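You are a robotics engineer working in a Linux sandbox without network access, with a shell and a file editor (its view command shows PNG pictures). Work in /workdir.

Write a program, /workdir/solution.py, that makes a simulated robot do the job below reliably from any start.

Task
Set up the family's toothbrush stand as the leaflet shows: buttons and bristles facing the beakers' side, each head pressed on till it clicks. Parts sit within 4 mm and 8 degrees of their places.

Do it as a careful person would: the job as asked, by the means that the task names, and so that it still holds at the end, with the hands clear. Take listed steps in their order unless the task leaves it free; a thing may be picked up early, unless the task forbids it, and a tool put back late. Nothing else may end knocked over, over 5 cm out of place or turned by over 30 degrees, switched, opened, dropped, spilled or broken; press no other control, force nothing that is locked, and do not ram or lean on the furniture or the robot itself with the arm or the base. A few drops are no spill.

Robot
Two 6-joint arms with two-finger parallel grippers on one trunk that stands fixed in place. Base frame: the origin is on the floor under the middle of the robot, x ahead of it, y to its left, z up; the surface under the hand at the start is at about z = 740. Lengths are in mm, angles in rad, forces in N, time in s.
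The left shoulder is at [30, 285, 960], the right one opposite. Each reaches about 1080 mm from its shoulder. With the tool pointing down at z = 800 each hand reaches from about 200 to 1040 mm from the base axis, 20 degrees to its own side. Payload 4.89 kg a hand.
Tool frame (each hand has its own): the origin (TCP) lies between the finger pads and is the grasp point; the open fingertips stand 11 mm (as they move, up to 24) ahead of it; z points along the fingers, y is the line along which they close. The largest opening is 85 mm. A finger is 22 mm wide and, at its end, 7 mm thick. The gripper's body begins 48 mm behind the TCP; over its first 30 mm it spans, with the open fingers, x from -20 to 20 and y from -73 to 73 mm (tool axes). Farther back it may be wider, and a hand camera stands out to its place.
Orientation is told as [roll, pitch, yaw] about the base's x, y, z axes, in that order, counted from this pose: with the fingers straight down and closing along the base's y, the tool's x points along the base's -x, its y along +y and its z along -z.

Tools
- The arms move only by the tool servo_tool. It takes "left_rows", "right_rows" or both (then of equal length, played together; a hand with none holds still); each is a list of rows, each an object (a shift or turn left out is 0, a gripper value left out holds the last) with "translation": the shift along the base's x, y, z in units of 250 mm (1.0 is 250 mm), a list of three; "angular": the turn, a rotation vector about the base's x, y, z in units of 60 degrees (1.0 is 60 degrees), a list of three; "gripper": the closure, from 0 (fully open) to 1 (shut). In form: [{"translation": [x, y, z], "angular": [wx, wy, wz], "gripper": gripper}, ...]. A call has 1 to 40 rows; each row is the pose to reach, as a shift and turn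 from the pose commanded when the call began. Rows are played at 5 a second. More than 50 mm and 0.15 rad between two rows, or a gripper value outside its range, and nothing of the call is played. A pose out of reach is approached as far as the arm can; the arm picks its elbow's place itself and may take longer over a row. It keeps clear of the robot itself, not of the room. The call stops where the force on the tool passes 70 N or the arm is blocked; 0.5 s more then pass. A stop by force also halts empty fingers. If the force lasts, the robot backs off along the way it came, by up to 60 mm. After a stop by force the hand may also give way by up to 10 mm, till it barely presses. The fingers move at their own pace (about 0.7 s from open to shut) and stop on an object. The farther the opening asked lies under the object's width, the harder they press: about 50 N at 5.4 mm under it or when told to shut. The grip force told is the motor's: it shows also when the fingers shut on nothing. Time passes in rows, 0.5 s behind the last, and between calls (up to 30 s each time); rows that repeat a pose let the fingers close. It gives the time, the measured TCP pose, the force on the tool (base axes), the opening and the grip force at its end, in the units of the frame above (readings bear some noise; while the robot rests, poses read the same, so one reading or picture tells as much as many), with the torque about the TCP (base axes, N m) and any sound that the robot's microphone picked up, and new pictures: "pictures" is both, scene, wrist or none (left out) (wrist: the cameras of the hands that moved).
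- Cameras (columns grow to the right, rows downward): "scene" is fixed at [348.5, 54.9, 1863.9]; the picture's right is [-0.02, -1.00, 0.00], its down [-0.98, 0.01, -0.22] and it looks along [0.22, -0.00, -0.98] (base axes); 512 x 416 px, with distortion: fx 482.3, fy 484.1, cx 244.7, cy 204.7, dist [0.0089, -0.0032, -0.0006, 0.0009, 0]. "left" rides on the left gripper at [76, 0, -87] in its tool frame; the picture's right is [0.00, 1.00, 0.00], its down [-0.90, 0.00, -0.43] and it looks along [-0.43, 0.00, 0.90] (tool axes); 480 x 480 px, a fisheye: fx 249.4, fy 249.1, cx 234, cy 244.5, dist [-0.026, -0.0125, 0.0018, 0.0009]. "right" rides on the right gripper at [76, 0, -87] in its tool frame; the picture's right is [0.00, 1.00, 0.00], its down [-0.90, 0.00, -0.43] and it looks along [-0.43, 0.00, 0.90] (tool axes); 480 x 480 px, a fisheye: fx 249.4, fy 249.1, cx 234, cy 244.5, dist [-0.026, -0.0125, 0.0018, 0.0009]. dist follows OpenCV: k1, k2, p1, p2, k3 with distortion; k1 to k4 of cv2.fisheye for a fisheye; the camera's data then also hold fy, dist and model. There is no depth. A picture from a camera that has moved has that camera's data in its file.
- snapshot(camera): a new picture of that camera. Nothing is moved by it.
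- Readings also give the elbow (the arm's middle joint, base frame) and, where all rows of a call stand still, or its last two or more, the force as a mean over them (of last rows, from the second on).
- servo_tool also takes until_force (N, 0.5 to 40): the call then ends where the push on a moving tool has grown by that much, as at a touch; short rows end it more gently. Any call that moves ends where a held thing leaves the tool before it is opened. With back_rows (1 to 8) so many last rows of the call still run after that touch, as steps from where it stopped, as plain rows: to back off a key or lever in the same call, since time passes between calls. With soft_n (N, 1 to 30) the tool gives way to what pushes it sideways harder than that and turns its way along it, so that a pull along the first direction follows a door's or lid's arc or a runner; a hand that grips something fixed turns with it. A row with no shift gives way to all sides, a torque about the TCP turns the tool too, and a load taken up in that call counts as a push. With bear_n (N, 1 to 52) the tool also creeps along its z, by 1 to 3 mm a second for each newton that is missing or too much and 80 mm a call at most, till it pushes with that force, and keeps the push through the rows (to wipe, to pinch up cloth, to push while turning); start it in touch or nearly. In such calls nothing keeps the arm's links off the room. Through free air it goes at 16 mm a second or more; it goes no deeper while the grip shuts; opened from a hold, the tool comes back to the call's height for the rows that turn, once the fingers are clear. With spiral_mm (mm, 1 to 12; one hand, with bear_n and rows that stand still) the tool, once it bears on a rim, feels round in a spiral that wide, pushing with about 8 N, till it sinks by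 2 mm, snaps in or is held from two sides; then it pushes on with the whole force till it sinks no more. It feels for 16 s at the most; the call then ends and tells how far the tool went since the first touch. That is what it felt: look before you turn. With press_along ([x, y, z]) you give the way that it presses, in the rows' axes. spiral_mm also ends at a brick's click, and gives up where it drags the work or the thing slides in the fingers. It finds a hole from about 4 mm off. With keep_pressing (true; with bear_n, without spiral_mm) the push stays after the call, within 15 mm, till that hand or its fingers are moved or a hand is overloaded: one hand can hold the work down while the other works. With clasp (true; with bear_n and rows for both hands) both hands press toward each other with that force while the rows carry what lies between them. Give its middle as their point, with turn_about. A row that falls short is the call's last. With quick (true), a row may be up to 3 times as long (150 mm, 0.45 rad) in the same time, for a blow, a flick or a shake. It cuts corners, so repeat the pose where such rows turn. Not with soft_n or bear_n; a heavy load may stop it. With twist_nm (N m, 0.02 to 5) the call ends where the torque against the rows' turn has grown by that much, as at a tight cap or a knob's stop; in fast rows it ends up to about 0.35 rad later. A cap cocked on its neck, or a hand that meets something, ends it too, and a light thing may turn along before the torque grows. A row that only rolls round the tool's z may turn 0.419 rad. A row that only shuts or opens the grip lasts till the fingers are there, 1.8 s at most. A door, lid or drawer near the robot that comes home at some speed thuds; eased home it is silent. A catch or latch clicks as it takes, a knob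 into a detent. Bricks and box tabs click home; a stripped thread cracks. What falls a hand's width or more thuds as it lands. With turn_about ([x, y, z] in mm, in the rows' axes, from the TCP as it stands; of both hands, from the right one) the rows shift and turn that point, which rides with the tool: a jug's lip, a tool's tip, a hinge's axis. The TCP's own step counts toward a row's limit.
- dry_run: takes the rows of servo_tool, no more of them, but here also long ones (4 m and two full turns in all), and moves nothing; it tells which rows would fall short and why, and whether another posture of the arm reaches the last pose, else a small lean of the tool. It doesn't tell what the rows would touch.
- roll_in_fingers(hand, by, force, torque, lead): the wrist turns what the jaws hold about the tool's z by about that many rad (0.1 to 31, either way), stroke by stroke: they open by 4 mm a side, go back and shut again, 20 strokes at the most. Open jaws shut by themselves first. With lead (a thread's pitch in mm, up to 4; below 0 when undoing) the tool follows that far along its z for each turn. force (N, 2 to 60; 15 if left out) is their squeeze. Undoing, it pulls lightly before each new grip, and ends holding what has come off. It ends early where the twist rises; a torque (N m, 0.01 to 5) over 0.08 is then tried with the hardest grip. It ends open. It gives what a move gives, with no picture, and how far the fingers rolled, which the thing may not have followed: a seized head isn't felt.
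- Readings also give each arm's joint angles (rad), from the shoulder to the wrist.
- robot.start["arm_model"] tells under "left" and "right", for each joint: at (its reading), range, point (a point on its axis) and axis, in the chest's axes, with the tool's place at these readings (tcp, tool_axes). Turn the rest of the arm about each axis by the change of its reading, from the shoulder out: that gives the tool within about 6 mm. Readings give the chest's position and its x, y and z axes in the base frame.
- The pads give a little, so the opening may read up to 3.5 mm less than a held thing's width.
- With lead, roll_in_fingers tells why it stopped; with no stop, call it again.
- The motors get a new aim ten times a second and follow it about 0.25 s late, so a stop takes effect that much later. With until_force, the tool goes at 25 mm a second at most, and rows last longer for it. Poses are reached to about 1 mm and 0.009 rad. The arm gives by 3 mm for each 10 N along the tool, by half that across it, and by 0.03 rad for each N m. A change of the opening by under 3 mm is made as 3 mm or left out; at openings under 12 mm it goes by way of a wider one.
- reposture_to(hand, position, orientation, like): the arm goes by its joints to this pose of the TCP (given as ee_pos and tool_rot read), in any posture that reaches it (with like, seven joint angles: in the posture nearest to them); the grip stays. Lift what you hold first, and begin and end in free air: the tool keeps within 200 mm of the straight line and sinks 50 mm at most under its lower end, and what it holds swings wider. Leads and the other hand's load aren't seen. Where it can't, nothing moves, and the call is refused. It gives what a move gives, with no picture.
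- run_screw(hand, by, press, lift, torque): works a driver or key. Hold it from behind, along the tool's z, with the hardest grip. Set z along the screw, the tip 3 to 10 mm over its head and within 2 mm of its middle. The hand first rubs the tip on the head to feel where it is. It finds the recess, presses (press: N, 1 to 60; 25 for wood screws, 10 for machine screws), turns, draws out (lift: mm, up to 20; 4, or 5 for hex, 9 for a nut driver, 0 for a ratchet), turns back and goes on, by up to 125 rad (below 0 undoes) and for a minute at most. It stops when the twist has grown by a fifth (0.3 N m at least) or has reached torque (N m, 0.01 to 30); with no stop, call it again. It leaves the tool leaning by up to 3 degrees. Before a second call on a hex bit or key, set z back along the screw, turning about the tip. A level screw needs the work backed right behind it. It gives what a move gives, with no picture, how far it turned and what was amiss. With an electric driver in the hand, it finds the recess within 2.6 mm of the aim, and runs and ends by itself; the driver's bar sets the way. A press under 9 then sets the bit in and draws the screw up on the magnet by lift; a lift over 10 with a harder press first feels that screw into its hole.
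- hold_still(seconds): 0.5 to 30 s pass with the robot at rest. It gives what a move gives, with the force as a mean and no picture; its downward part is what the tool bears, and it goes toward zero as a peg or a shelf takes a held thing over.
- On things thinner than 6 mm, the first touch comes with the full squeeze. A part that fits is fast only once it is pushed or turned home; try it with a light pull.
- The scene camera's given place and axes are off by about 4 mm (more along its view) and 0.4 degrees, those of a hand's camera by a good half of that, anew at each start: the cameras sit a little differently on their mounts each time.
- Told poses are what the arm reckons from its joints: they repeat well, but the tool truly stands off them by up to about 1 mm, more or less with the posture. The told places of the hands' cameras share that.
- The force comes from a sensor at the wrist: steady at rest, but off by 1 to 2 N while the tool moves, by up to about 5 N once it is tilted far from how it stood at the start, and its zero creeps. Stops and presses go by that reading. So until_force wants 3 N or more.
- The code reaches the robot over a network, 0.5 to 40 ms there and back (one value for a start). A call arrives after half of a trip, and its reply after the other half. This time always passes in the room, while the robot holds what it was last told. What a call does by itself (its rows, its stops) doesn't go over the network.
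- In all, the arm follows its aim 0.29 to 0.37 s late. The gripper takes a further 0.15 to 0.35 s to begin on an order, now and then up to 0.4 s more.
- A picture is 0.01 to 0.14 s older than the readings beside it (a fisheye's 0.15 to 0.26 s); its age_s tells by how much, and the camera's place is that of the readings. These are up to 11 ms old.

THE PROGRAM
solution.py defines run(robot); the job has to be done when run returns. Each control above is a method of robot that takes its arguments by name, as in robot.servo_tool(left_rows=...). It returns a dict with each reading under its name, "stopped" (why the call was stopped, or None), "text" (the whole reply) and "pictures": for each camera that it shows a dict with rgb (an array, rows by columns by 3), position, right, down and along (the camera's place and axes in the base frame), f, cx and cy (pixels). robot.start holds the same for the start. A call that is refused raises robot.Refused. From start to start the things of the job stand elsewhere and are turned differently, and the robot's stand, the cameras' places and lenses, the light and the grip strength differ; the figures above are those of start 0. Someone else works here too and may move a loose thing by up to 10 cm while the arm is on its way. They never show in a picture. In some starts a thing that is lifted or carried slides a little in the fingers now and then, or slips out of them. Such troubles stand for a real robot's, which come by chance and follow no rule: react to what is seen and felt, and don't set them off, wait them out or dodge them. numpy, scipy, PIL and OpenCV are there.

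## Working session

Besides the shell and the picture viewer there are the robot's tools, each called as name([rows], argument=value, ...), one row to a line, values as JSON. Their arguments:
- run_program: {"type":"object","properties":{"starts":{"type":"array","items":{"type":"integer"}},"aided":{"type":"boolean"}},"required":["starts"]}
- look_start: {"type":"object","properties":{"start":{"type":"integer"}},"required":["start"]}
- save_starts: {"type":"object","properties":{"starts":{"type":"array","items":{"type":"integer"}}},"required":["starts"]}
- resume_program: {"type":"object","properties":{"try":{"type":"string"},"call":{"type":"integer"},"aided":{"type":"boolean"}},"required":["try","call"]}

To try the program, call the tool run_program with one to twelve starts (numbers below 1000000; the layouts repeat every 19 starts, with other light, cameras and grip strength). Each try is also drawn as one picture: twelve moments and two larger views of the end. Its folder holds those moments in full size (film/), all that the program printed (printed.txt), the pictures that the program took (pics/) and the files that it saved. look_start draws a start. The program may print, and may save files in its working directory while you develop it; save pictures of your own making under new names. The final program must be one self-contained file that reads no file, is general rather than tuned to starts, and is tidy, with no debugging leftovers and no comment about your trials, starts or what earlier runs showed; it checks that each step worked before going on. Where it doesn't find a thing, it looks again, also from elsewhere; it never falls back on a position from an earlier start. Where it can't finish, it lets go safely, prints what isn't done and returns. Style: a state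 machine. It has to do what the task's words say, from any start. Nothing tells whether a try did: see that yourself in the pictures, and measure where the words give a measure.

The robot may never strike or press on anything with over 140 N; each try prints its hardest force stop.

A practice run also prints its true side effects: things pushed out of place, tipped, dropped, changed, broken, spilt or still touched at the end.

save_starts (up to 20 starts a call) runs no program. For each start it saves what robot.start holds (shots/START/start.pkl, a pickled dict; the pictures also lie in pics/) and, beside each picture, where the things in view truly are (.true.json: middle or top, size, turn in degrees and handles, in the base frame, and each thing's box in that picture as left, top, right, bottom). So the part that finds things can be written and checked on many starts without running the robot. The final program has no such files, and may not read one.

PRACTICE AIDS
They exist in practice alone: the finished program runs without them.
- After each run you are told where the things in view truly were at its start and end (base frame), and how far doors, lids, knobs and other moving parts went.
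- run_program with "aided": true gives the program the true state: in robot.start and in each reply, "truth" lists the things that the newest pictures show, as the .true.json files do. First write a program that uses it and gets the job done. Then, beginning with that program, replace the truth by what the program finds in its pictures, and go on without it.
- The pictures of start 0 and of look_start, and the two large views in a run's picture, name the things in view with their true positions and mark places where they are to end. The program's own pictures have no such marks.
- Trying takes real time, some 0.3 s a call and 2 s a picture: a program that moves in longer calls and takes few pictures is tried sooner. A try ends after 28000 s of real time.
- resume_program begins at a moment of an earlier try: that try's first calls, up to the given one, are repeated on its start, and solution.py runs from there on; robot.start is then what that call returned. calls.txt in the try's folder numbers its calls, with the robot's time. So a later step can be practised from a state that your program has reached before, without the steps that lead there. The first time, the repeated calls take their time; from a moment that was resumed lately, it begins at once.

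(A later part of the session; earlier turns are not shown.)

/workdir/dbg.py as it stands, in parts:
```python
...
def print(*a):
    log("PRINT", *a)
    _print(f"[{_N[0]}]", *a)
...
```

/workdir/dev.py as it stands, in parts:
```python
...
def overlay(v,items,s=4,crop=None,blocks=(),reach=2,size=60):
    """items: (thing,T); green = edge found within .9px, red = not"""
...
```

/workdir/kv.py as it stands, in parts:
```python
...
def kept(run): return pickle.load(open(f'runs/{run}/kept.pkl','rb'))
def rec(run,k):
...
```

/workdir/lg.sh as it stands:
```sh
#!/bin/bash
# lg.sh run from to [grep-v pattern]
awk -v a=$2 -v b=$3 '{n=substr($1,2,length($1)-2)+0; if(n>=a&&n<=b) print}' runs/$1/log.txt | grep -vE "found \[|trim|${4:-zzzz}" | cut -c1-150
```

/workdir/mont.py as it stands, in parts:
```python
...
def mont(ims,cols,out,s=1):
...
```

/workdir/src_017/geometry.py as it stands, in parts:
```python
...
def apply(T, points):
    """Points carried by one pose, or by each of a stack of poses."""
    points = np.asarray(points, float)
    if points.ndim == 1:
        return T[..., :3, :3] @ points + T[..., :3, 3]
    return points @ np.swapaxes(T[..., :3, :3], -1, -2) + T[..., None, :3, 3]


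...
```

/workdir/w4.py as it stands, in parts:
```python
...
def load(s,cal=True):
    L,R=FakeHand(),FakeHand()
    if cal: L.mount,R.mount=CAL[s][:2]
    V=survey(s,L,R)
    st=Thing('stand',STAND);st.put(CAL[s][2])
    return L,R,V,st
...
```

```bash
cd /workdir && sed -i 's/found \\\[|trim/found \\[|trim|hardest press of|stops so far/' lg.sh && for r in 9 2 7 8; do echo "== $r"; grep -E "^\[[0-9]+\] (==|PRINT|grip|  slide|  refit (head|cover|tube|.*ring|.*handle|hood|.*beaker)|DROP|  insert|  identified)" runs/021_start$r/log.txt | awk '/== setting/{p=1} /== [^s]/{p=0} p' | cut -c1-130 | head -48; done; sed -n 238,271p src/vision.py
```

```text
== 9
[281] == setting the cover down left 90 6.6 40
[284]   refit cover 0.1 0.4 -0.0 / -0.0 0.0 0.1 0.65 0.84 1.00 94
[287] grip 20.9 24.1 [ 1.3 -3.  -0.6]
[287]   refit cover 0.3 0.7 -0.0 / 0.0 0.0 -0.1 0.67 0.79 1.00 41
[289]   slide 5.0 0.59 0.43
[289]   refit cover -0.2 -0.1 -1.9 / -0.0 28.3 -0.0 0.84 0.82 0.97 62
[290]   slide -17.5 0.46 0.29
[294]   slide 5.5 0.46 0.35
[294]   refit cover 0.9 -0.0 0.5 / -0.0 -0.2 -0.0 0.77 0.82 1.00 63
[295]   slide -4.5 0.43 0.29
[299]   slide -17.5 0.43 0.34
[299]   refit cover 0.8 -0.0 0.5 / -0.0 -1.6 -0.0 0.83 0.81 1.00 63
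[300]   slide -4.5 0.49 0.28
[303] PRINT Align: the cover doesn't go into its place
[323]   identified cover [800.5 164.4 752.6] 90 -91 0.95 4
[323] == setting the cover down left 90 0.0 90
[326]   refit cover 0.4 -0.1 0.0 / -0.0 -0.0 1.1 0.72 0.87 1.00 102
[329] grip 20.9 23.3 [-0.4  0.1 -0.3]
[329]   refit cover -0.1 0.6 0.0 / 0.0 -0.0 -0.2 0.67 0.87 1.00 58
[331]   slide 5.0 0.57 0.32
[331]   refit cover 0.3 0.1 0.3 / 0.0 -2.4 0.0 0.74 0.89 0.98 58
[332]   slide 6.0 0.78 0.25
[334]   slide 2.5 0.71 0.29
[336]   insert [0 0] True 0.6 of 0.0 [ 0.  -0.2  0.5]
[343]   identified cover [800.7 173.3 752.6] 90 89 0.88 4
[343] == setting the cover down left 90 6.6 50
[346]   refit cover -0.5 0.8 -0.0 / 0.0 -0.0 1.5 0.42 0.84 1.00 72
[349] grip 20.9 23.5 [ 0.4 -1.8 -2.3]
[349]   refit cover -0.2 0.4 -0.0 / 0.0 -0.0 -0.2 0.77 0.85 1.00 36
[351]   slide -7.0 0.53 0.51
[351]   refit cover -0.2 0.0 -0.6 / -0.0 17.0 0.0 0.57 0.96 1.00 46
[352]   slide -17.5 0.45 0.24
[356]   slide -17.0 0.45 0.27
[356]   refit cover 0.6 -0.0 -1.4 / 0.0 -7.0 0.0 0.53 0.73 0.83 53
[357]   slide -18.0 0.44 0.40
[361]   slide -17.5 0.44 0.55
[361]   refit cover -3.0 -0.1 -16.3 / -0.0 11.6 0.0 0.58 0.55 0.62 52
[362]   slide -13.5 0.06 0.39
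[364]   slide -13.5 0.05 0.43
[364]   refit cover -3.3 -0.0 8.3 / -0.0 -20.3 0.0 0.03 0.31 0.35 7
[365]   slide -13.5 0.08 0.44
[367]   slide -13.5 0.03 0.38
[367]   refit cover 0.1 -0.0 5.7 / -0.0 0.7 0.0 0.02 0.18 0.17 12
[368]   slide -13.5 0.08 0.40
[370]   slide -13.5 0.07 0.38
[370]   refit cover -2.1 -0.0 2.8 / -0.0 -27.2 0.0 0.02 0.33 0.37 7
[371]   slide -13.5 0.05 0.46
[372] PRINT Gauge: the cover doesn't keep still in the fingers
== 2
[103] == setting the blue ring down right 0 8.7 50
[106]   refit blue ring -0.5 0.1 0.0 / 0.0 0.0 -1.0 0.45 0.82 1.00 49
[109] grip 15.6 20.1 [1.1 0.6 0.6]
[109]   refit blue ring -0.0 -0.1 -0.0 / 0.0 0.0 -0.0 0.90 0.91 1.00 23
[111]   slide -10.5 0.53 0.54
[111]   refit blue ring 0.1 -0.0 -0.1 / 0.0 0.4 -0.0 0.78 0.89 1.00 23
[112]   slide -10.5 0.45 0.51
[114]   slide -10.0 0.46 0.64
[116]   insert [0 0] True -0.1 of 0.0 [ 0.7 -0.8  0.8]
[123]   identified blue ring [618.2 -60.  745. ] 0 120 0.98 4
[349] == setting the cover down left 90 6.5 135
[352]   refit cover 0.9 -0.5 0.0 / 0.0 0.0 5.2 0.43 0.90 1.00 91
[355] grip 20.8 20.0 [-3.3 -2.3  2.4]
[355]   refit cover 0.6 0.9 0.0 / -0.0 -0.0 -0.2 0.22 0.85 0.90 36
[357]   slide -5.5 0.78 0.38
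[357]   refit cover 0.9 -0.0 -3.5 / 0.0 17.0 0.0 0.86 0.86 0.97 77
[357] PRINT Carry: the arm can't set the cover down as it sits in the fingers
[376]   identified cover [724.1 253.8 753.7] 180 -2 0.88 4
[376] == setting the cover down left 0 7.2 135
[379]   refit cover 0.2 0.8 -0.0 / 0.0 0.0 3.9 0.44 0.83 1.00 90
[382] grip 24.0 20.3 [ 0.3 -3.3 -1.3]
[382]   refit cover -0.1 0.7 0.0 / 0.0 0.0 -0.2 0.75 0.90 1.00 40
[384]   slide -5.5 0.78 0.56
[384]   refit cover 0.4 0.0 -5.1 / -0.0 16.3 -0.0 0.81 0.86 0.98 80
[385]   slide -14.5 0.71 0.61
[389]   slide -2.5 0.47 0.58
[389]   refit cover 2.4 -0.0 -1.3 / 0.0 0.8 -0.0 0.64 0.90 0.93 80
[390]   slide 2.5 0.87 0.54
[394]   slide 2.5 0.86 0.50
[394]   refit cover -0.0 -0.0 1.1 / -0.0 -0.1 0.0 0.89 0.89 0.93 80
[394] PRINT Carry: the arm can't set the cover down as it sits in the fingers
[414]   identified cover [516.6 170.4 750.7] 90 -102 0.78 4
[414] == setting the cover down left 0 0.0 90
[417]   refit cover 0.5 0.2 -0.0 / -0.0 0.0 2.8 0.59 0.84 1.00 100
[420] grip 24.0 20.5 [ 0.4 -0.   0.3]
[420]   refit cover -0.4 0.8 0.0 / 0.0 -0.0 0.0 0.42 0.86 1.00 59
[422]   slide 6.0 0.58 0.30
[422]   refit cover 0.1 0.1 0.2 / 0.0 -7.3 0.0 0.74 0.93 1.00 63
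[423]   slide 3.5 0.80 0.28
[424] PRINT Align: the left arm stopped in row 2 (left hand): the held thing left the tool; the commanded pose is now the measured
[440]   identified cover [579.7 -84.  754.2] 0 -86 0.99 4
[483] == setting the head down right 0 6.7 50
[486]   refit head -0.1 -0.4 0.0 / 0.0 0.0 0.2 0.61 0.71 0.94 112
[489] grip 12.8 32.9 [ 0.1 -2.2  0.4]
[489]   refit head 0.7 0.0 -0.0 / -0.0 0.0 -0.0 0.72 0.73 0.91 51
[491]   slide 4.5 0.47 0.41
[491]   refit head 1.6 0.1 4.3 / -0.0 20.8 0.0 0.55 0.69 0.88 63
[491] PRINT Carry: the arm can't set the head down as it sits in the fingers
== 7
[349] == setting the head down right 0 6.0 40
[352]   refit head -0.4 1.2 0.0 / -0.0 -0.0 -1.1 0.37 0.52 0.64 88
[355] grip 13.5 33.4 [0.5 0.3 0.3]
[355]   refit head -1.2 0.8 -0.0 / -0.0 0.0 -0.1 0.23 0.60 0.72 39
[358]   slide -3.0 0.59 0.25
[358]   refit head -0.0 -0.0 0.1 / 0.0 28.2 -0.0 0.54 0.66 0.86 59
[359]   slide 5.5 0.51 0.55
[363]   slide 5.5 0.50 0.50
[363]   refit head -0.1 -0.0 0.1 / 0.0 0.3 -0.0 0.67 0.67 0.82 58
[364]   slide 5.0 0.52 0.46
[368]   slide 6.0 0.48 0.45
[368]   refit head -0.0 -0.0 0.1 / 0.0 0.6 -0.0 0.67 0.69 0.80 56
[369]   slide 5.5 0.52 0.53
[372] PRINT Align: the head doesn't go into its place
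[388]   identified head [528.    3.4 746.9] 90 -43 0.85 2
[388] == setting the head down left 0 0.0 90
[391]   refit head 1.4 -1.1 0.0 / 0.0 0.0 0.2 0.49 0.65 0.91 146
[394] grip 13.5 33.5 [1.1 0.6 0.4]
[394]   refit head -0.2 1.5 0.0 / 0.1 0.0 -0.2 0.26 0.69 0.93 104
[396]   slide -7.0 0.70 0.32
[396]   refit head 0.0 0.0 -0.1 / 0.0 -0.1 0.0 0.64 0.66 0.90 100
[397]   slide -6.5 0.71 0.35
[399]   slide -8.0 0.67 0.56
[401]   insert [0 0] True 0.9 of 0.0 [0.2 0.1 0.5]
[406]   identified head [501.9  15.1 747.5] 90 90 0.6 3
[406] == setting the head down left 0 6.6 50
[409]   refit head -1.9 -0.4 0.0 / -0.0 -0.0 -0.2 0.19 0.74 0.87 105
[412] grip 12.7 30.1 [ 3.2 -0.6  3.9]
[412]   refit head 2.7 1.4 -0.0 / 0.0 0.0 0.3 0.20 0.78 0.92 49
[413] PRINT Grasp: the left arm stopped in row 7 (left hand): the held thing left the tool; the commanded pose is now the measured
[429]   identified head [473.1   8.3 747.5] 90 80 0.59 4
[429] == setting the head down right 0 6.7 50
[433]   refit head -2.0 0.2 -0.0 / -0.0 0.0 -0.7 0.16 0.69 0.95 106
[436] grip 13.3 32.9 [ 1.2  0.5 -0. ]
[436]   refit head 0.3 0.9 -0.0 / -0.0 0.0 0.0 0.34 0.65 0.91 49
[438]   slide 5.5 0.39 0.56
[438]   refit head 3.8 -0.2 4.7 / 0.0 38.9 0.0 0.60 0.68 0.88 71
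[438] PRINT Carry: the arm can't set the head down as it sits in the fingers
[456]   identified head [491.8  11.7 747.7] 90 -148 0.45 4
[456] == setting the head down left 0 6.7 40
[460]   refit head -0.3 -2.0 0.0 / 0.0 -0.0 1.0 0.17 0.76 0.94 90
[463] grip 13.3 30.0 [-1.8 -3.1 -1.5]
[463]   refit head 1.2 1.0 -0.0 / 0.0 -0.0 0.1 0.45 0.66 0.92 49
[465]   slide -2.0 0.28 0.46
[465]   refit head -1.1 -0.1 -2.1 / 0.0 28.2 -0.0 0.22 0.57 0.72 61
[465] PRINT Carry: the arm can't set the head down as it sits in the fingers
[484]   identified head [ 886.6 -171.6  746.9] 90 93 0.78 4
[553] == setting the tube down right 90 7.6 50
== 8
[326] == setting the cover down left 90 6.7 50
[329]   refit cover 0.4 1.2 -0.0 / -0.0 -0.0 5.4 0.28 0.92 1.00 71
[332] grip 21.1 17.6 [-0.4  1.7 -2. ]
[332]   refit cover 2.6 0.8 0.0 / 0.0 0.0 -0.3 0.52 0.79 0.94 33
[334]   slide -3.0 0.74 0.26
[334]   refit cover -0.2 0.0 -2.0 / 0.0 11.8 0.0 0.80 0.69 0.81 51
[335]   slide -9.5 0.56 0.33
[339]   slide -10.0 0.55 0.30
[339]   refit cover 0.5 0.0 0.1 / 0.0 -0.3 0.0 0.70 0.68 0.85 53
[340]   slide -13.5 0.54 0.37
[344]   slide -9.0 0.54 0.34
[344]   refit cover 0.5 0.0 0.1 / 0.0 -0.0 0.0 0.70 0.70 0.89 55
[345]   slide -13.5 0.55 0.43
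[348] PRINT Align: the cover doesn't go into its place
[366]   identified cover [598.3 -24.8 752.5] 90 -92 0.96 4
[366] == setting the cover down left 90 0.0 90
[370]   refit cover 2.0 -0.4 -0.0 / -0.0 -0.0 1.0 0.27 0.82 1.00 99
[373] grip 20.9 17.7 [-0.2  0.2  0.2]
[373]   refit cover 0.1 1.5 0.0 / 0.0 -0.0 0.4 0.52 0.87 1.00 54
[375]   slide 3.5 0.63 0.35
[375]   refit cover 0.3 0.0 0.1 / -0.0 -1.6 -0.0 0.87 0.91 0.98 55
[376]   slide 4.0 0.77 0.36
[378]   slide 3.5 0.83 0.34
[380]   insert [0 0] True 0.6 of 0.0 [0.2 0.3 0.7]
[385]   identified cover [601.8  14.6 752.5] 91 90 0.69 3
[385] == setting the cover down left 0 6.8 50
[388]   refit cover -1.5 -0.8 -0.0 / -0.0 -0.0 -0.3 0.28 0.39 0.51 38
[391] grip 20.9 2.2 [-0.4  3.   1.3]
[393] grip 20.9 16.3 [-0.1  3.1  1.3]
[393]   refit cover -1.0 0.2 -0.0 / -0.0 -0.0 0.0 0.62 0.79 0.90 35
[395]   slide -10.5 0.40 0.49
[395]   refit cover 0.4 -0.0 0.2 / -0.0 -1.8 0.0 0.50 0.79 0.86 32
[396]   slide -6.5 0.47 0.50
[398]   slide -4.5 0.53 0.44
[400]   insert [0 0] True 0.7 of 0.0 [-0.1  0.4  1. ]
[406]   identified cover [600.1   1.  754.2] 0 -91 0.99 3
[495] == setting the head down left 0 6.6 50
[498]   refit head 0.0 1.3 0.0 / 0.0 -0.0 0.1 0.23 0.73 0.91 114
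[501] grip 12.5 30.3 [-1.2  0.1 -3.9]
[501]   refit head 0.8 1.2 0.0 / -0.0 -0.0 -0.1 0.24 0.79 0.92 57
[503]   slide 4.5 0.52 0.31
[503]   refit head -0.1 0.2 -0.1 / -0.0 11.5 -0.0 0.49 0.61 0.79 54
[503] PRINT Carry: the arm can't set the head down as it sits in the fingers
[522]   identified head [640.5 275.8 747.4] 90 9 0.59 4
[522] == setting the head down left 0 10.5 40
[525]   refit head -1.1 1.1 -0.0 / -0.0 -0.0 0.8 0.38 0.75 0.97 113
[528] grip 12.7 25.7 [-1.   1.7 -4.4]
[528]   refit head 1.1 1.2 -0.0 / -0.0 0.0 0.0 0.31 0.69 0.94 47


@dataclass
class Fit:
    pose: np.ndarray
    share: float        # of the edge points in view, those that lie on an edge of the picture
    count: int
    closeness: float = 0.0      # like share, but each point counts by how near it lies
    in_view: int = 1

    @property
    def good(self):
        return self.share > 0.5 and self.count >= 12


def fit(thing, T, views, blocks=(), spread=ON_TABLE, reach=5.0, frame=None):
    """Moves the pose till the thing's edges lie on the pictures'; spread is the leeway along and about the frame's axes."""
    spread = np.r_[spread, 0.25]
    total = np.zeros(7)
    frame = pose(*apply(T, thing.shape.middle)) if frame is None else frame
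    for radius in [reach] * 2 + [r for r in (6.0, 3.0) if r < reach] + [1.5] * 2:
        now = nudge(frame, total) @ T
        points, slopes, offsets, found = map(np.concatenate, zip(*[
            measure_edges(thing, now, view, blocks, radius) for view in views]))
        rows = np.c_[motion_rows(points, slopes, frame), np.ones(len(points))]
        offsets = offsets - total[6]
        step = robust_step(rows[found], offsets[found], spread, total, max(0.4, radius / 5))
        total += step
    misses = np.where(found, np.abs(offsets - rows @ step), np.inf)
    on_edge, expected = int(np.sum(misses < 0.9)), max(len(found), 1)
    closeness = np.sum(1 / (1 + (misses / 0.5) ** 2)) / expected
    return Fit(nudge(frame, total) @ T, on_edge / expected, on_edge, closeness, expected)
```

```bash
cd /workdir && cat > kb.py <<'EOF'
"""kb.py run:call:name ... : raw, before, after"""
from kv import *
ims=[];size=int(os.environ.get('SZ',60));s=int(os.environ.get('S',2))
for a in sys.argv[1:]:
    run,c,n=a.split(':');K=kept(run)
    k=[k for k in K if k['call']==int(c) and n in k['name']][0]
    v,t,b=rec(run,k);mid=apply(k['before'],t.shape.middle)
    ims.append(overlay(v,[],s,mid,size=size));cv2.putText(ims[-1],a[4:],(4,14),0,.45,(0,255,255))
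    for w in ('before','after'): ims.append(overlay(v,[(t,k[w])],s,mid,b,1.5,size))
mont(ims,int(os.environ.get('C',6)),'v/a.png')
EOF
python - <<'EOF'
import pickle
K=pickle.load(open('/workdir/runs/021_start9/kept.pkl','rb'));print(K[0].keys())
EOF
python kb.py 021_start9:289:cover 021_start9:351:cover 021_start2:357:cover 021_start2:384:cover 021_start7:358:head 021_start7:438:head 021_start7:465:head 021_start2:491:head
```

```text
dict_keys(['call', 'eye', 'hand', 'gap', 'mount', 'name', 'shape', 'colour', 'before', 'after', 'load', 'own', 'things', 'room'])
```

View /workdir/v/a.png

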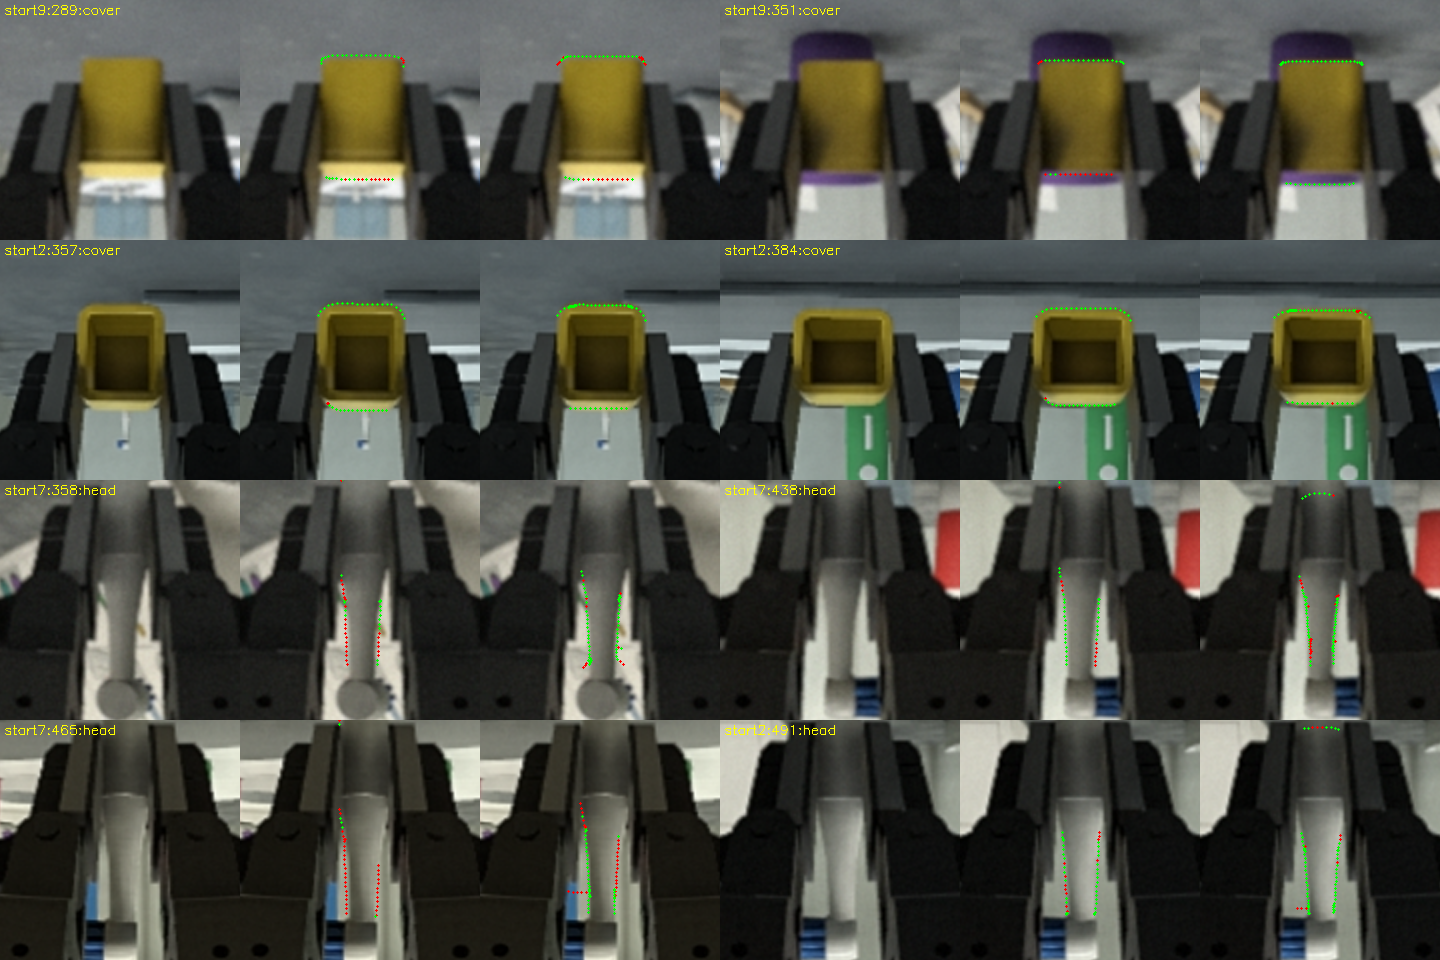

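```bash
cd /workdir && for d in runs/021_* runs/017_*; do grep -E "^\[[0-9]+\] (==|PRINT|grip|  slide|  refit (head|cover|tube|.*ring|.*handle|hood|.*beaker)|DROP|  insert|  identified)" $d/log.txt | awk '/== /{p=0;g=0} /== setting the (.*handle|tube|hood|.*beaker)/{p=1;print;next} /\] grip/{g=1;next} p&&g' | grep -v "  slide" | cut -c1-110 | sed "s/^/${d:5:3}${d:14} /" ; done | head -150
```

```text
02113 [476] == setting the tube down right 90 7.4 50
02113 [482]   refit tube -1.8 -0.2 0.0 / -0.0 -0.0 0.9 0.29 0.35 0.58 102
02113 [484]   refit tube 2.1 -0.0 -4.9 / -0.0 -8.3 0.0 0.34 0.57 0.70 121
02113 [489]   insert [0 0] True -1.0 of 0.0 [-0.4  0.1  1.4]
02113 [497]   identified tube [619.2   7.5 806.8] 0 170 0.85 4
02113 [542] PRINT Not done: tube
0215 [417] == setting the hood down left 90 1.1 90
0215 [424]   refit hood 0.7 0.8 0.0 / 0.0 -0.0 -1.2 0.42 0.60 0.75 109
0215 [426]   refit hood 0.8 -0.0 0.6 / -0.0 -0.4 -0.1 0.72 0.72 0.88 128
0215 [431]   insert [0 0] True -0.6 of 0.0 [-0.1  0.   0.7]
0215 [438]   identified hood [601.5 159.2 760.1] 90 -91 0.82 4
0215 [438] == setting the hood down left 90 8.4 60
0215 [444]   refit hood 0.5 0.5 -0.0 / 0.0 -0.2 -0.1 0.53 0.59 0.76 156
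0215 [446]   refit hood -1.1 0.1 0.2 / 0.0 -4.3 0.1 0.56 0.76 0.94 194
0215 [451]   insert [0 0] True 2.2 of 0.0 [ 0.2 -0.1  1.6]
0215 [457]   identified hood [599.4 124.5 778.8] 0 -1 0.79 4
0217 [553] == setting the tube down right 90 7.6 50
0217 [559]   refit tube -1.3 0.1 0.0 / 0.0 -0.0 0.3 0.34 0.40 0.64 109
0217 [561]   refit tube 0.8 -0.3 -4.3 / -0.1 -8.3 -0.1 0.39 0.54 0.68 116
0217 [566]   refit tube 0.6 0.0 -0.1 / -0.0 0.5 0.0 0.55 0.56 0.70 118
0217 [571]   refit tube 0.3 0.0 0.3 / -0.0 0.6 0.0 0.54 0.59 0.72 122
0217 [575] PRINT Align: the tube doesn't go into its place
0217 [594]   identified tube [ 460.6 -104.5  752.8] 96 -106 0.69 4
0217 [614] == setting the tube down left 90 7.4 50
0217 [620]   refit tube -1.2 1.4 0.0 / 0.1 0.0 -0.5 0.32 0.42 0.59 109
0217 [622]   refit tube 0.7 -0.4 -4.5 / -0.1 -8.3 -0.1 0.38 0.45 0.63 115
0217 [627]   insert [0 0] True -0.5 of 0.0 [ 0.6 -0.3  0.9]
0217 [635]   identified tube [498.5 -12.6 806.7] 0 176 0.72 4
0219 [699] == setting the hood down right 90 0.0 90
0219 [705]   refit hood 0.3 0.5 0.0 / 0.1 -0.3 0.0 0.62 0.64 0.90 267
0219 [707]   refit hood 0.2 -0.3 0.2 / -0.1 -0.9 -0.1 0.53 0.74 0.90 267
0219 [712]   insert [0 0] True 0.3 of 0.0 [-0.1 -0.1  1.5]
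0219 [720]   identified hood [ 719.7 -118.2  760.5] 90 -90 0.85 4
0219 [720] == setting the hood down right 90 6.6 50
0219 [726]   refit hood 0.9 0.5 -0.0 / 0.1 -0.0 0.0 0.58 0.66 0.80 161
0219 [728]   refit hood -0.3 -0.1 -0.1 / -0.0 -0.2 0.1 0.55 0.66 0.85 171
0219 [733]   insert [0 0] True 0.5 of 0.0 [ 0.1 -0.5  1.1]
0219 [739]   identified hood [719.9 -80.8 779. ] 0 -45 0.84 4
0171 [472] == setting the hood down right 90 12.5 60
0171 [478]   refit hood 1.4 0.6 0.0 / 0.1 -0.1 1.1 0.50 0.49 0.66 134
0171 [480]   refit hood -1.0 -0.1 0.4 / -0.1 -3.0 -0.2 0.58 0.68 0.90 183
0171 [485]   insert [0 0] True 2.3 of 0.0 [ 0.5 -0.4  1.4]
0171 [492]   identified hood [ 677.8 -160.3  779.1] 0 89 0.83 4
0172 [39] == setting the pink handle down right 0 6.7 50
0172 [46]   refit pink handle -0.8 -0.2 0.0 / 0.2 -0.0 0.3 0.76 0.86 0.99 137
0172 [48]   refit pink handle 0.2 0.1 0.4 / 0.1 0.6 -0.0 0.67 0.78 0.99 136
0172 [53]   insert [0 0] True 0.9 of 0.0 [ 0.8 -0.4  0. ]
0172 [60]   identified pink handle [621.7 -59.8 805.2] 0 3 0.98 4
0173 [72] == setting the green handle down left 0 3.5 120
0173 [78]   refit green handle 0.7 0.5 -0.0 / 0.1 0.4 1.1 0.51 0.79 0.99 200
0173 [80]   refit green handle -0.3 0.0 -0.2 / 0.0 -0.8 -0.1 0.54 0.71 0.92 190
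0173 [85]   refit green handle -0.9 -0.2 0.4 / -0.1 0.1 -0.1 0.42 0.66 0.87 176
0173 [90]   refit green handle -0.2 -0.0 -0.0 / 0.0 0.2 -0.2 0.62 0.65 0.90 179
0173 [96]   insert [0 0] False -0.2 of 0.0 [-0.2 -0.2 -0.2]
0173 [97] PRINT Insert: the green handle doesn't go into its place
0173 [116]   identified green handle [600.3  25.2 754.5] 90 90 0.91 4
0173 [116] == setting the green handle down left 0 6.7 50
0173 [134] == setting the green handle down right 0 6.7 50
0173 [141]   refit green handle 0.2 -1.1 0.0 / 0.4 0.0 0.8 0.29 0.74 0.88 130
0173 [143]   refit green handle 0.2 -0.3 -0.5 / -0.0 0.2 0.1 0.58 0.77 0.99 148
0173 [148]   insert [0 0] True 0.1 of 0.0 [0.8 0.1 1.1]
0173 [156]   identified green handle [600.8  -0.9 805. ] 0 95 0.81 4
0174 [771] == setting the hood down left 90 0.0 90
0174 [777]   refit hood 0.4 1.3 0.0 / 0.1 -0.1 -0.2 0.50 0.70 0.84 256
0174 [779]   refit hood 0.7 -0.1 0.5 / 0.0 0.1 0.1 0.60 0.69 0.86 260
0174 [785]   insert [0 0] False 0.5 of 0.0 [ 0.2  0.3 -0.2]
0174 [787]   refit hood 0.4 -0.6 0.2 / -0.1 -0.6 -0.0 0.57 0.65 0.83 251
0174 [793]   insert [0 0] False 0.1 of 0.0 [-0.7  0.4  1. ]
0174 [795]   refit hood 0.4 -0.1 0.5 / -0.1 -0.1 -0.0 0.65 0.68 0.87 264
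0174 [801]   insert [0 0] False -0.1 of 0.0 [ 0.6 -0.2  0.2]
0174 [802] PRINT Insert: the hood doesn't go into its place
0174 [820]   identified hood [481.1  18.6 761. ] 90 89 0.84 3
0174 [820] == setting the hood down left 90 6.6 50
0174 [826]   refit hood 1.7 1.0 0.0 / -0.1 0.0 0.0 0.50 0.62 0.86 178
0174 [828]   refit hood -0.2 0.0 -0.1 / -0.0 -0.3 -0.0 0.57 0.63 0.78 162
0174 [833]   insert [0 0] True 1.5 of 0.0 [-0.1 -0.4  0.5]
0175 [404] == setting the teal beaker down left 0 6.2 40
0175 [410]   refit teal beaker 1.0 0.8 -0.0 / -0.1 0.1 -0.3 0.46 0.71 0.92 181
0175 [412]   refit teal beaker 0.6 0.0 -2.4 / 0.0 -3.2 -0.0 0.58 0.77 0.91 176
0175 [417]   insert [0 0] True 0.1 of 0.0 [ 0.1 -0.1  0.6]
0175 [423]   identified teal beaker [603.  124.9 780. ] 0 -156 0.74 4
0175 [465] == setting the tube down left 90 7.4 50
0175 [471]   refit tube -2.8 1.3 -0.0 / 0.1 -0.0 0.3 0.32 0.42 0.56 101
0175 [473]   refit tube 1.5 -0.3 -5.1 / -0.1 -8.6 -0.1 0.34 0.50 0.60 108
0175 [478]   insert [0 0] True -1.4 of 0.0 [ 0.4 -0.8  2. ]
0175 [484]   identified tube [579.9  51.1 752.1] 96 -102 0.14 4
0175 [498]   identified tube [620.7 145.5 752.3] 96 54 0.53 4
0175 [498] == setting the tube down left 90 7.4 50
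0175 [504]   refit tube -2.2 0.4 0.0 / -0.0 -0.0 -0.7 0.33 0.35 0.49 86
0175 [506]   refit tube 0.3 0.4 -5.2 / 0.1 -8.1 0.2 0.30 0.54 0.66 117
0175 [511]   insert [0 0] True -1.7 of 0.0 [-0.2  0.3  0.8]
0175 [517]   identified tube [575.3  63.6 752.1] 96 104 0.17 4
0175 [531]   identified tube [530.3 124.1 752.2] 96 142 0.44 4
0175 [531] == setting the tube down right 90 7.4 50
0175 [538]   refit tube -2.3 0.2 0.0 / 0.0 -0.0 0.1 0.27 0.32 0.52 89
0175 [540]   refit tube 0.4 -0.1 -4.2 / -0.0 -8.5 -0.0 0.33 0.61 0.76 130
0175 [545]   insert [0 0] True -0.5 of 0.0 [0.  0.1 1.5]
0175 [552]   identified tube [631.    9.6 806. ] 0 -155 0.1 4
0175 [579] PRINT Not done: hood, tube
0176 [568] == setting the teal beaker down left 0 0.8 90
0176 [574]   refit teal beaker 1.0 0.9 0.0 / -0.1 0.0 0.1 0.55 0.65 0.87 95
0176 [576]   refit teal beaker -2.0 -0.0 0.4 / 0.0 4.2 -0.0 0.56 0.81 0.94 101
0176 [582]   insert [0 0] False -0.5 of 0.0 [0.1 0.  0.7]
0176 [584]   refit teal beaker 0.2 0.0 0.7 / 0.0 3.8 -0.0 0.58 0.78 0.98 106
0176 [590]   insert [0 0] False -0.7 of 0.0 [-1.   0.4  0.4]
0176 [592]   refit teal beaker -2.3 0.0 0.2 / -0.0 6.5 -0.0 0.65 0.84 0.98 108
0176 [598]   insert [0 0] False 0.2 of 0.0 [-0.3  1.   0.8]
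0176 [599] PRINT Insert: the teal beaker doesn't go into its place
0176 [617]   identified teal beaker [582.  -63.3 765.8] 87 89 0.89 4
0176 [617] == setting the teal beaker down left 0 6.4 50
0176 [624]   refit teal beaker 0.7 0.7 -0.0 / -0.1 -0.1 0.1 0.43 0.49 0.70 49
0176 [626]   refit teal beaker -0.1 0.1 1.8 / 0.0 -8.0 0.0 0.56 0.64 0.86 55
0176 [631]   insert [0 0] True 4.7 of 0.0 [ 1.6  1.4 -5.6]
0176 [639]   identified teal beaker [560.1 -19.7 780.2] 0 75 0.85 4
```

```bash
cd /workdir && ./lg.sh 021_start7 553 576; sed -n 560,570p runs/021_start7/calls.txt | cut -c1-260; echo; ./lg.sh 021_start7 640 700 | head -50
```

```text
[553]   lies tube [(np.float64(0.54), np.float64(0.51), 97), (np.float64(0.54), np.float64(0.39), 96), (np.float64(0.28), np.float64(0.18), 96), (np.f
[553]   identified tube [ 552.5 -338.3  753. ] 97 -90 0.76 4
[553] == setting the tube down right 90 7.6 50
[556]   refit tube 1.0 -1.6 0.0 / 0.0 -0.0 0.1 0.23 0.72 0.87 181
[559] grip 34.8 13.7 [0.1 0.1 1.3]
[559]   refit tube -1.3 0.1 0.0 / 0.0 -0.0 0.3 0.34 0.40 0.64 109
[561]   slide -3.5 0.38 0.22
[561]   refit tube 0.8 -0.3 -4.3 / -0.1 -8.3 -0.1 0.39 0.54 0.68 116
[562]   slide 5.5 0.51 0.31
[562]   miss -0.3 0.1 41.4 / 0.1 -0.1 0.3
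[566]   slide 5.5 0.46 0.32
[566]   refit tube 0.6 0.0 -0.1 / -0.0 0.5 0.0 0.55 0.56 0.70 118
[567]   slide 5.5 0.47 0.31
[567]   miss -0.6 -0.1 41.5 / 0.0 -0.2 -0.2
[571]   slide 5.5 0.44 0.30
[571]   refit tube 0.3 0.0 0.3 / -0.0 0.6 0.0 0.54 0.59 0.72 122
[572]   slide 5.5 0.48 0.28
[572]   miss 0.6 -0.5 42.1 / 0.2 -0.2 -0.2
[575] PRINT Align: the tube doesn't go into its place
560 1541.4 s servo_tool
561 1545.7 s servo_tool
562 1549.6 s servo_tool
563 1551.0 s servo_tool
564 1553.1 s servo_tool
565 1554.1 s servo_tool
566 1555.3 s servo_tool
567 1557.0 s servo_tool
568 1558.4 s servo_tool
569 1560.5 s servo_tool
570 1561.6 s servo_tool

[641] grip 19.5 11.4 [-0.3  0.3  0.4]
[641]   refit tube -0.2 0.1 0.0 / -0.1 0.0 -4.8 0.54 0.60 0.79 145
[643]   slide -2.0 0.45 0.36
[643]   refit stand -1.1 -0.5 0.1 / 0.0 -0.0 0.1 0.53 0.76 0.86 198
[643]   miss 1.7 0.5 64.8 / 0.1 0.0 -0.1
[645]   slide 2.0 0.41 0.38
[645]   refit stand -0.2 0.1 0.2 / -0.0 -0.0 -0.1 0.62 0.68 0.73 145
[645]   refit stand -0.2 0.1 0.2 / -0.0 -0.0 -0.1 0.62 0.68 0.73 145
[645]   miss -0.2 0.6 26.5 / 0.1 0.0 0.1
[648]   insert [0 0] True 0.6 of 22.0 [ 0.5 -0.   1.4]
[650]   refit stand 0.6 0.2 0.1 / -0.0 -0.0 0.0 0.55 0.65 0.72 160
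[650]   refit stand 0.6 0.2 0.1 / -0.0 -0.0 0.0 0.55 0.65 0.72 160
[650]   refit tube 0.7 -0.7 -0.1 / -0.0 3.4 1.6 0.15 0.30 0.43 74
[650]   verify 0.0 0.0 0.0 / 0.0 -0.0 0.0 (array([0.1]), array([0.9])) 
[650] PRINT Verify: the tube has not stayed in its place
[660] sought purple beaker False
[660] sought tube False
[669] sought purple beaker False
[669] sought tube False
[678] sought purple beaker False
[678] sought tube False
[678] PRINT Not done: spare head 2, hood, purple beaker, tube
[679] t 1933.9 cpu 262
```

```bash
cd /workdir && cat dbg.py; sed -n 348,366p src/vision.py; sed -n 426,506p src/vision.py
```

```text
import pickle, time as _time
_N = [0, 0.0]
_KEPT = []
np.set_printoptions(precision=1, suppress=True, linewidth=250)
_LOG = open("log.txt", "w")
_print = print
def log(*a):
    _print(f"[{_N[0]}]", *a, file=_LOG, flush=True)
def print(*a):
    log("PRINT", *a)
    _print(f"[{_N[0]}]", *a)
def brief(T):
    return " ".join(f"{v:.1f}" for v in T[:3, 3]) + " / " + " ".join(f"{v:.1f}" for v in Rotation.from_matrix(T[:3, :3]).as_rotvec() / DEG)
_SH = dict(STAND=STAND, RACK=RACK, HANDLE=HANDLE, RING=RING, HEAD=HEAD, COVER=COVER, HOOD=HOOD, BEAKER=BEAKER, TUBE=TUBE)
def _shape(t):
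    return next((k for k, v in _SH.items() if v is t.shape), None)
def keep(view, thing, before, after, scene):
    h = view.hand
    _KEPT.append(dict(call=_N[0], eye=(view.tool @ CAMERA_MOUNT)[:3, 3], hand=h.name, gap=h.gap, mount=h.mount, name=thing.name, shape=_shape(thing), colour=thing.colour,
                      before=before, after=after, load=h.load and (_shape(h.load), h.load.colour, h.held), own=thing is h.load,
                      things=[(t.name, _shape(t), t.colour, t.pose, t is thing) for t in scene.known], room=scene.room.blocks))
class _Counted:
    def __init__(s, r):
        s.r, s.start, s.Refused = r, r.start, r.Refused
    def __getattr__(s, k):
        def f(**kw):
            _N[0] += 1
            o = getattr(s.r, k)(**kw)
            _N[1] = o.get("t", _N[1])
            for l in o["text"].splitlines():
                if not l.startswith(("left", "right", "chest", "t:", "pic", "heard: snap")) and "as was asked" not in l and "pics/" not in l:
                    log("TEXT", l[:300])
            return o
        return f
_run = run
def run(robot):
    try:
        _run(_Counted(robot))
    finally:
        log("t", _N[1], "cpu", round(_time.process_time()))
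        pickle.dump(_KEPT, open("kept.pkl", "wb"))
def support(thing, poses, views, blocks=()):
    """For each pose: how well the pictures bear it out (about 0.5 where right), and in how many views' worth."""
    poses = np.asarray(poses)
    groups = probes(thing)
    score, amount = np.zeros(len(poses)), np.zeros(len(poses))
    for colour, inside, outside in groups:
        points = apply(poses, np.vstack([inside, outside]))
        sums = np.zeros((2, 2, len(poses)))
        for view in views:
            pixels = view.project(points)
            seen = view.is_open(pixels) & ~hidden_by(blocks, view.eye, points)
            for k, values in enumerate((seen * view.shows(colour, pixels), seen)):
                sums[k] += values[:, :len(inside)].mean(1), values[:, len(inside):].mean(1)
        means = sums[0] / (sums[1] + 0.05)
        score += (means[0] - means[1]) / len(groups)
        amount += sums[1, 0] / len(groups)
    return score, amount


def lie_of(thing, T, views, blocks, floor):
    """Of all the ways in which a thing found near T can lie on that level, the one that close views bear out best."""
    shape = thing.shape

    def rated(start, spread, penalty):
        result = fit(thing, fit(thing, start, views, blocks, spread, 10).pose, views, blocks, spread, 3)
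        merit = result.closeness + support(thing, [result.pose], views, blocks)[0][0] / 3 - penalty
        if shape in (COVER, HOOD):
            merit += 0.08 * opening_votes(thing, result.pose, views, blocks)
        elif shape in (HANDLE, HEAD):
            merit += 0.15 * np.tanh(front_votes(thing, [result.pose], views, blocks)[0])
        return merit, result

    x, y, _ = apply(T, shape.middle)
    options = []
    for rest, quarter in itertools.product([np.eye(4)] + shape.rests, range(4)):
        start = pose(x, y, floor, heading_of(T) + quarter * np.pi / 2) @ shifted(rest, -apply(rest, shape.middle) * [1, 1, 0])
        for reach in (8 + 0.12 * shape.height, 7, 3):
            poses = grid_round(start, shape.middle, reach, 5, np.array([0, -1, 1]) * min(1.5 * reach, 12) * DEG)
            start = poses[support(thing, poses, views, blocks)[0].argmax()]
        options.append(rated(start, (8, 8, 0.1, 1e-3, 1e-3, 0.3), 0))
    options.sort(key=lambda option: -option[0])
    options += [rated(result.pose, (5, 5, 8, 0.15, 0.15, 0.15), 0.12) for _, result in options[:6]]     # propped up
    options.sort(key=lambda option: -option[0])
    log("  lies", thing.name, [(round(m, 2), round(r.closeness, 2), round(tilt_of(r.pose) / DEG)) for m, r in options[:4]])  # dbg
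    return options[0][1]


def search(thing, views, blocks, allowed, rests=(np.eye(4),)):
    """The best fit of the thing on the table, starting from the pictures' blobs of its colour, or None."""
    shape = thing.shape
    colour, piece = max(thing.pieces, key=lambda entry: entry[0] != "pale")
    middle = piece.mean((0, 1))
    size = np.sort(np.ptp(piece.reshape(-1, 3), axis=0))
    guesses = []
    for rest in rests:
        upright = abs(rest[2, 2]) > 0.9
        period = 2 * np.pi / (max(shape.symmetry, 1) if upright else 1)
        turns = [0.0] if upright and shape in (RING, BEAKER, HANDLE) else np.arange(0, period, 15 * DEG)
        lift = apply(rest, middle)
        spots = []
        for view in views:
            _, _, stats, centres = cv2.connectedComponentsWithStats((view.map(colour) & view.open) >> 7)
            found = view.on_level(centres[1:], TABLE + lift[2])
            area = stats[1:, cv2.CC_STAT_AREA] * (norm(found - view.eye) / view.focal[0]) ** 2
            keep = (area > 0.15 * size[0] * size[1]) & (area < 3 * size[1] * size[2]) & allowed(found)
            spots += list(found[keep & ~hidden_by(blocks, view.eye, found)])
        for _, spot in {tuple(np.round(s[:2] / 6)): s for s in spots}.items():
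            poses = np.array([pose(spot[0], spot[1], TABLE, a) @ pose(-lift[0], -lift[1]) @ rest for a in turns])
            score, _ = support(thing, poses, views)
            guesses.append((score.max(), poses[score.argmax()], len(turns) > 1))
    best = (0.0, None)
    tried = []
    for _, T, turnable in sorted(guesses, key=lambda guess: -guess[0]):
        spot = apply(T, shape.middle)
        if len(tried) >= 3 + len(rests) or any(norm(spot - s) < 20 and abs(T[2, 3] - z) < 0.5 for s, z in tried):
            continue
        tried.append((spot, T[2, 3]))
        for reach in [r for r in (36, 14) if r < 0.2 * size[2]] + [8, 3]:
            poses = grid_round(T, middle, reach, 5, np.array([-1, 0, 1]) * min(reach, 10) * 0.6 * DEG if turnable else [0])
            T = poses[support(thing, poses, views, blocks)[0].argmax()]
        variants = [T, T @ pose(yaw=np.pi)] if shape is STAND else [T]
        if shape is COVER and T[2, 2] > 0.9:
            variants = [T @ pose(yaw=a * DEG) for a in (0, 45, 90, 135)]
        if shape is HANDLE and T[2, 2] > 0.9:
            variants = [face_forward(thing, fit(thing, T @ pose(yaw=a), views, blocks, (8, 8, *[1e-5] * 4), 4).pose,
                                     views, blocks) for a in (0, 90 * DEG)]
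        for start in variants:
            result = fit(thing, start, views, blocks, reach=4)
            (score,), (amount,) = support(thing, [result.pose], views, blocks)
            merit = score / 3 + result.closeness
            if score > 0.22 and amount > 0.45 and result.share > 0.35 and merit > best[0]:
                best = merit, result
    return best[1]


# ---------------------------------------------------------------- the room

CELL = 4.0
CELLS = np.stack(np.meshgrid(np.arange(200, 1420, CELL), np.arange(-900, 900, CELL), [TABLE], indexing="ij"), -1)[:, :, 0]
```

```bash
cd /workdir && grep -h "verify" runs/021_start*/log.txt runs/017_start*/log.txt | wc -l; for d in runs/021_start*; do grep -B1 "  verify" $d/log.txt | grep -A1 "refit tube" | cut -c1-120 | sed "s/^/${d:14} /"; done; SZ=110 S=2 python kb.py 021_start7:650:tube 021_start7:641:tube
```

```text
277
0 [489]   refit tube -1.1 0.4 -0.4 / 0.6 -1.2 1.8 0.32 0.34 0.47 83
0 [489]   verify 0.0 0.0 0.0 / 0.0 -0.0 0.0 (array([0.1]), array([0.9])) 
2 [697]   refit tube -1.5 0.7 -0.6 / 1.2 -1.0 1.7 0.20 0.38 0.56 99
2 [697]   verify -0.3 2.1 -0.5 / 1.2 -1.0 1.7 (array([0.1]), array([0.9])) 
32 [471]   refit tube -0.4 -2.1 1.3 / -3.9 0.2 -0.1 0.45 0.73 0.93 174
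32 [471]   verify -0.6 -6.6 1.5 / -3.9 0.2 -0.1 (array([0.5]), array([0.7])) 
5 [523]   refit tube -0.7 -0.3 -0.3 / -0.3 -2.4 -1.9 0.31 0.37 0.52 91
5 [523]   verify 2.1 -0.6 -0.2 / -0.3 -2.4 -1.9 (array([0.2]), array([0.9])) 
7 [650]   refit tube 0.7 -0.7 -0.1 / -0.0 3.4 1.6 0.15 0.30 0.43 74
7 [650]   verify 0.0 0.0 0.0 / 0.0 -0.0 0.0 (array([0.1]), array([0.9])) 
8 [706]   refit tube 1.5 0.6 -0.8 / 0.8 1.6 0.9 0.20 0.32 0.39 68
8 [706]   verify 0.0 -0.0 -0.0 / -0.0 -0.0 -0.0 (array([0.1]), array([0.9])) 
9 [805]   refit tube -1.8 -0.7 -0.3 / 0.6 -3.0 2.6 0.40 0.48 0.72 127
9 [805]   verify 1.6 0.1 -0.2 / 0.6 -3.0 2.6 (array([0.2]), array([0.9])) 
```

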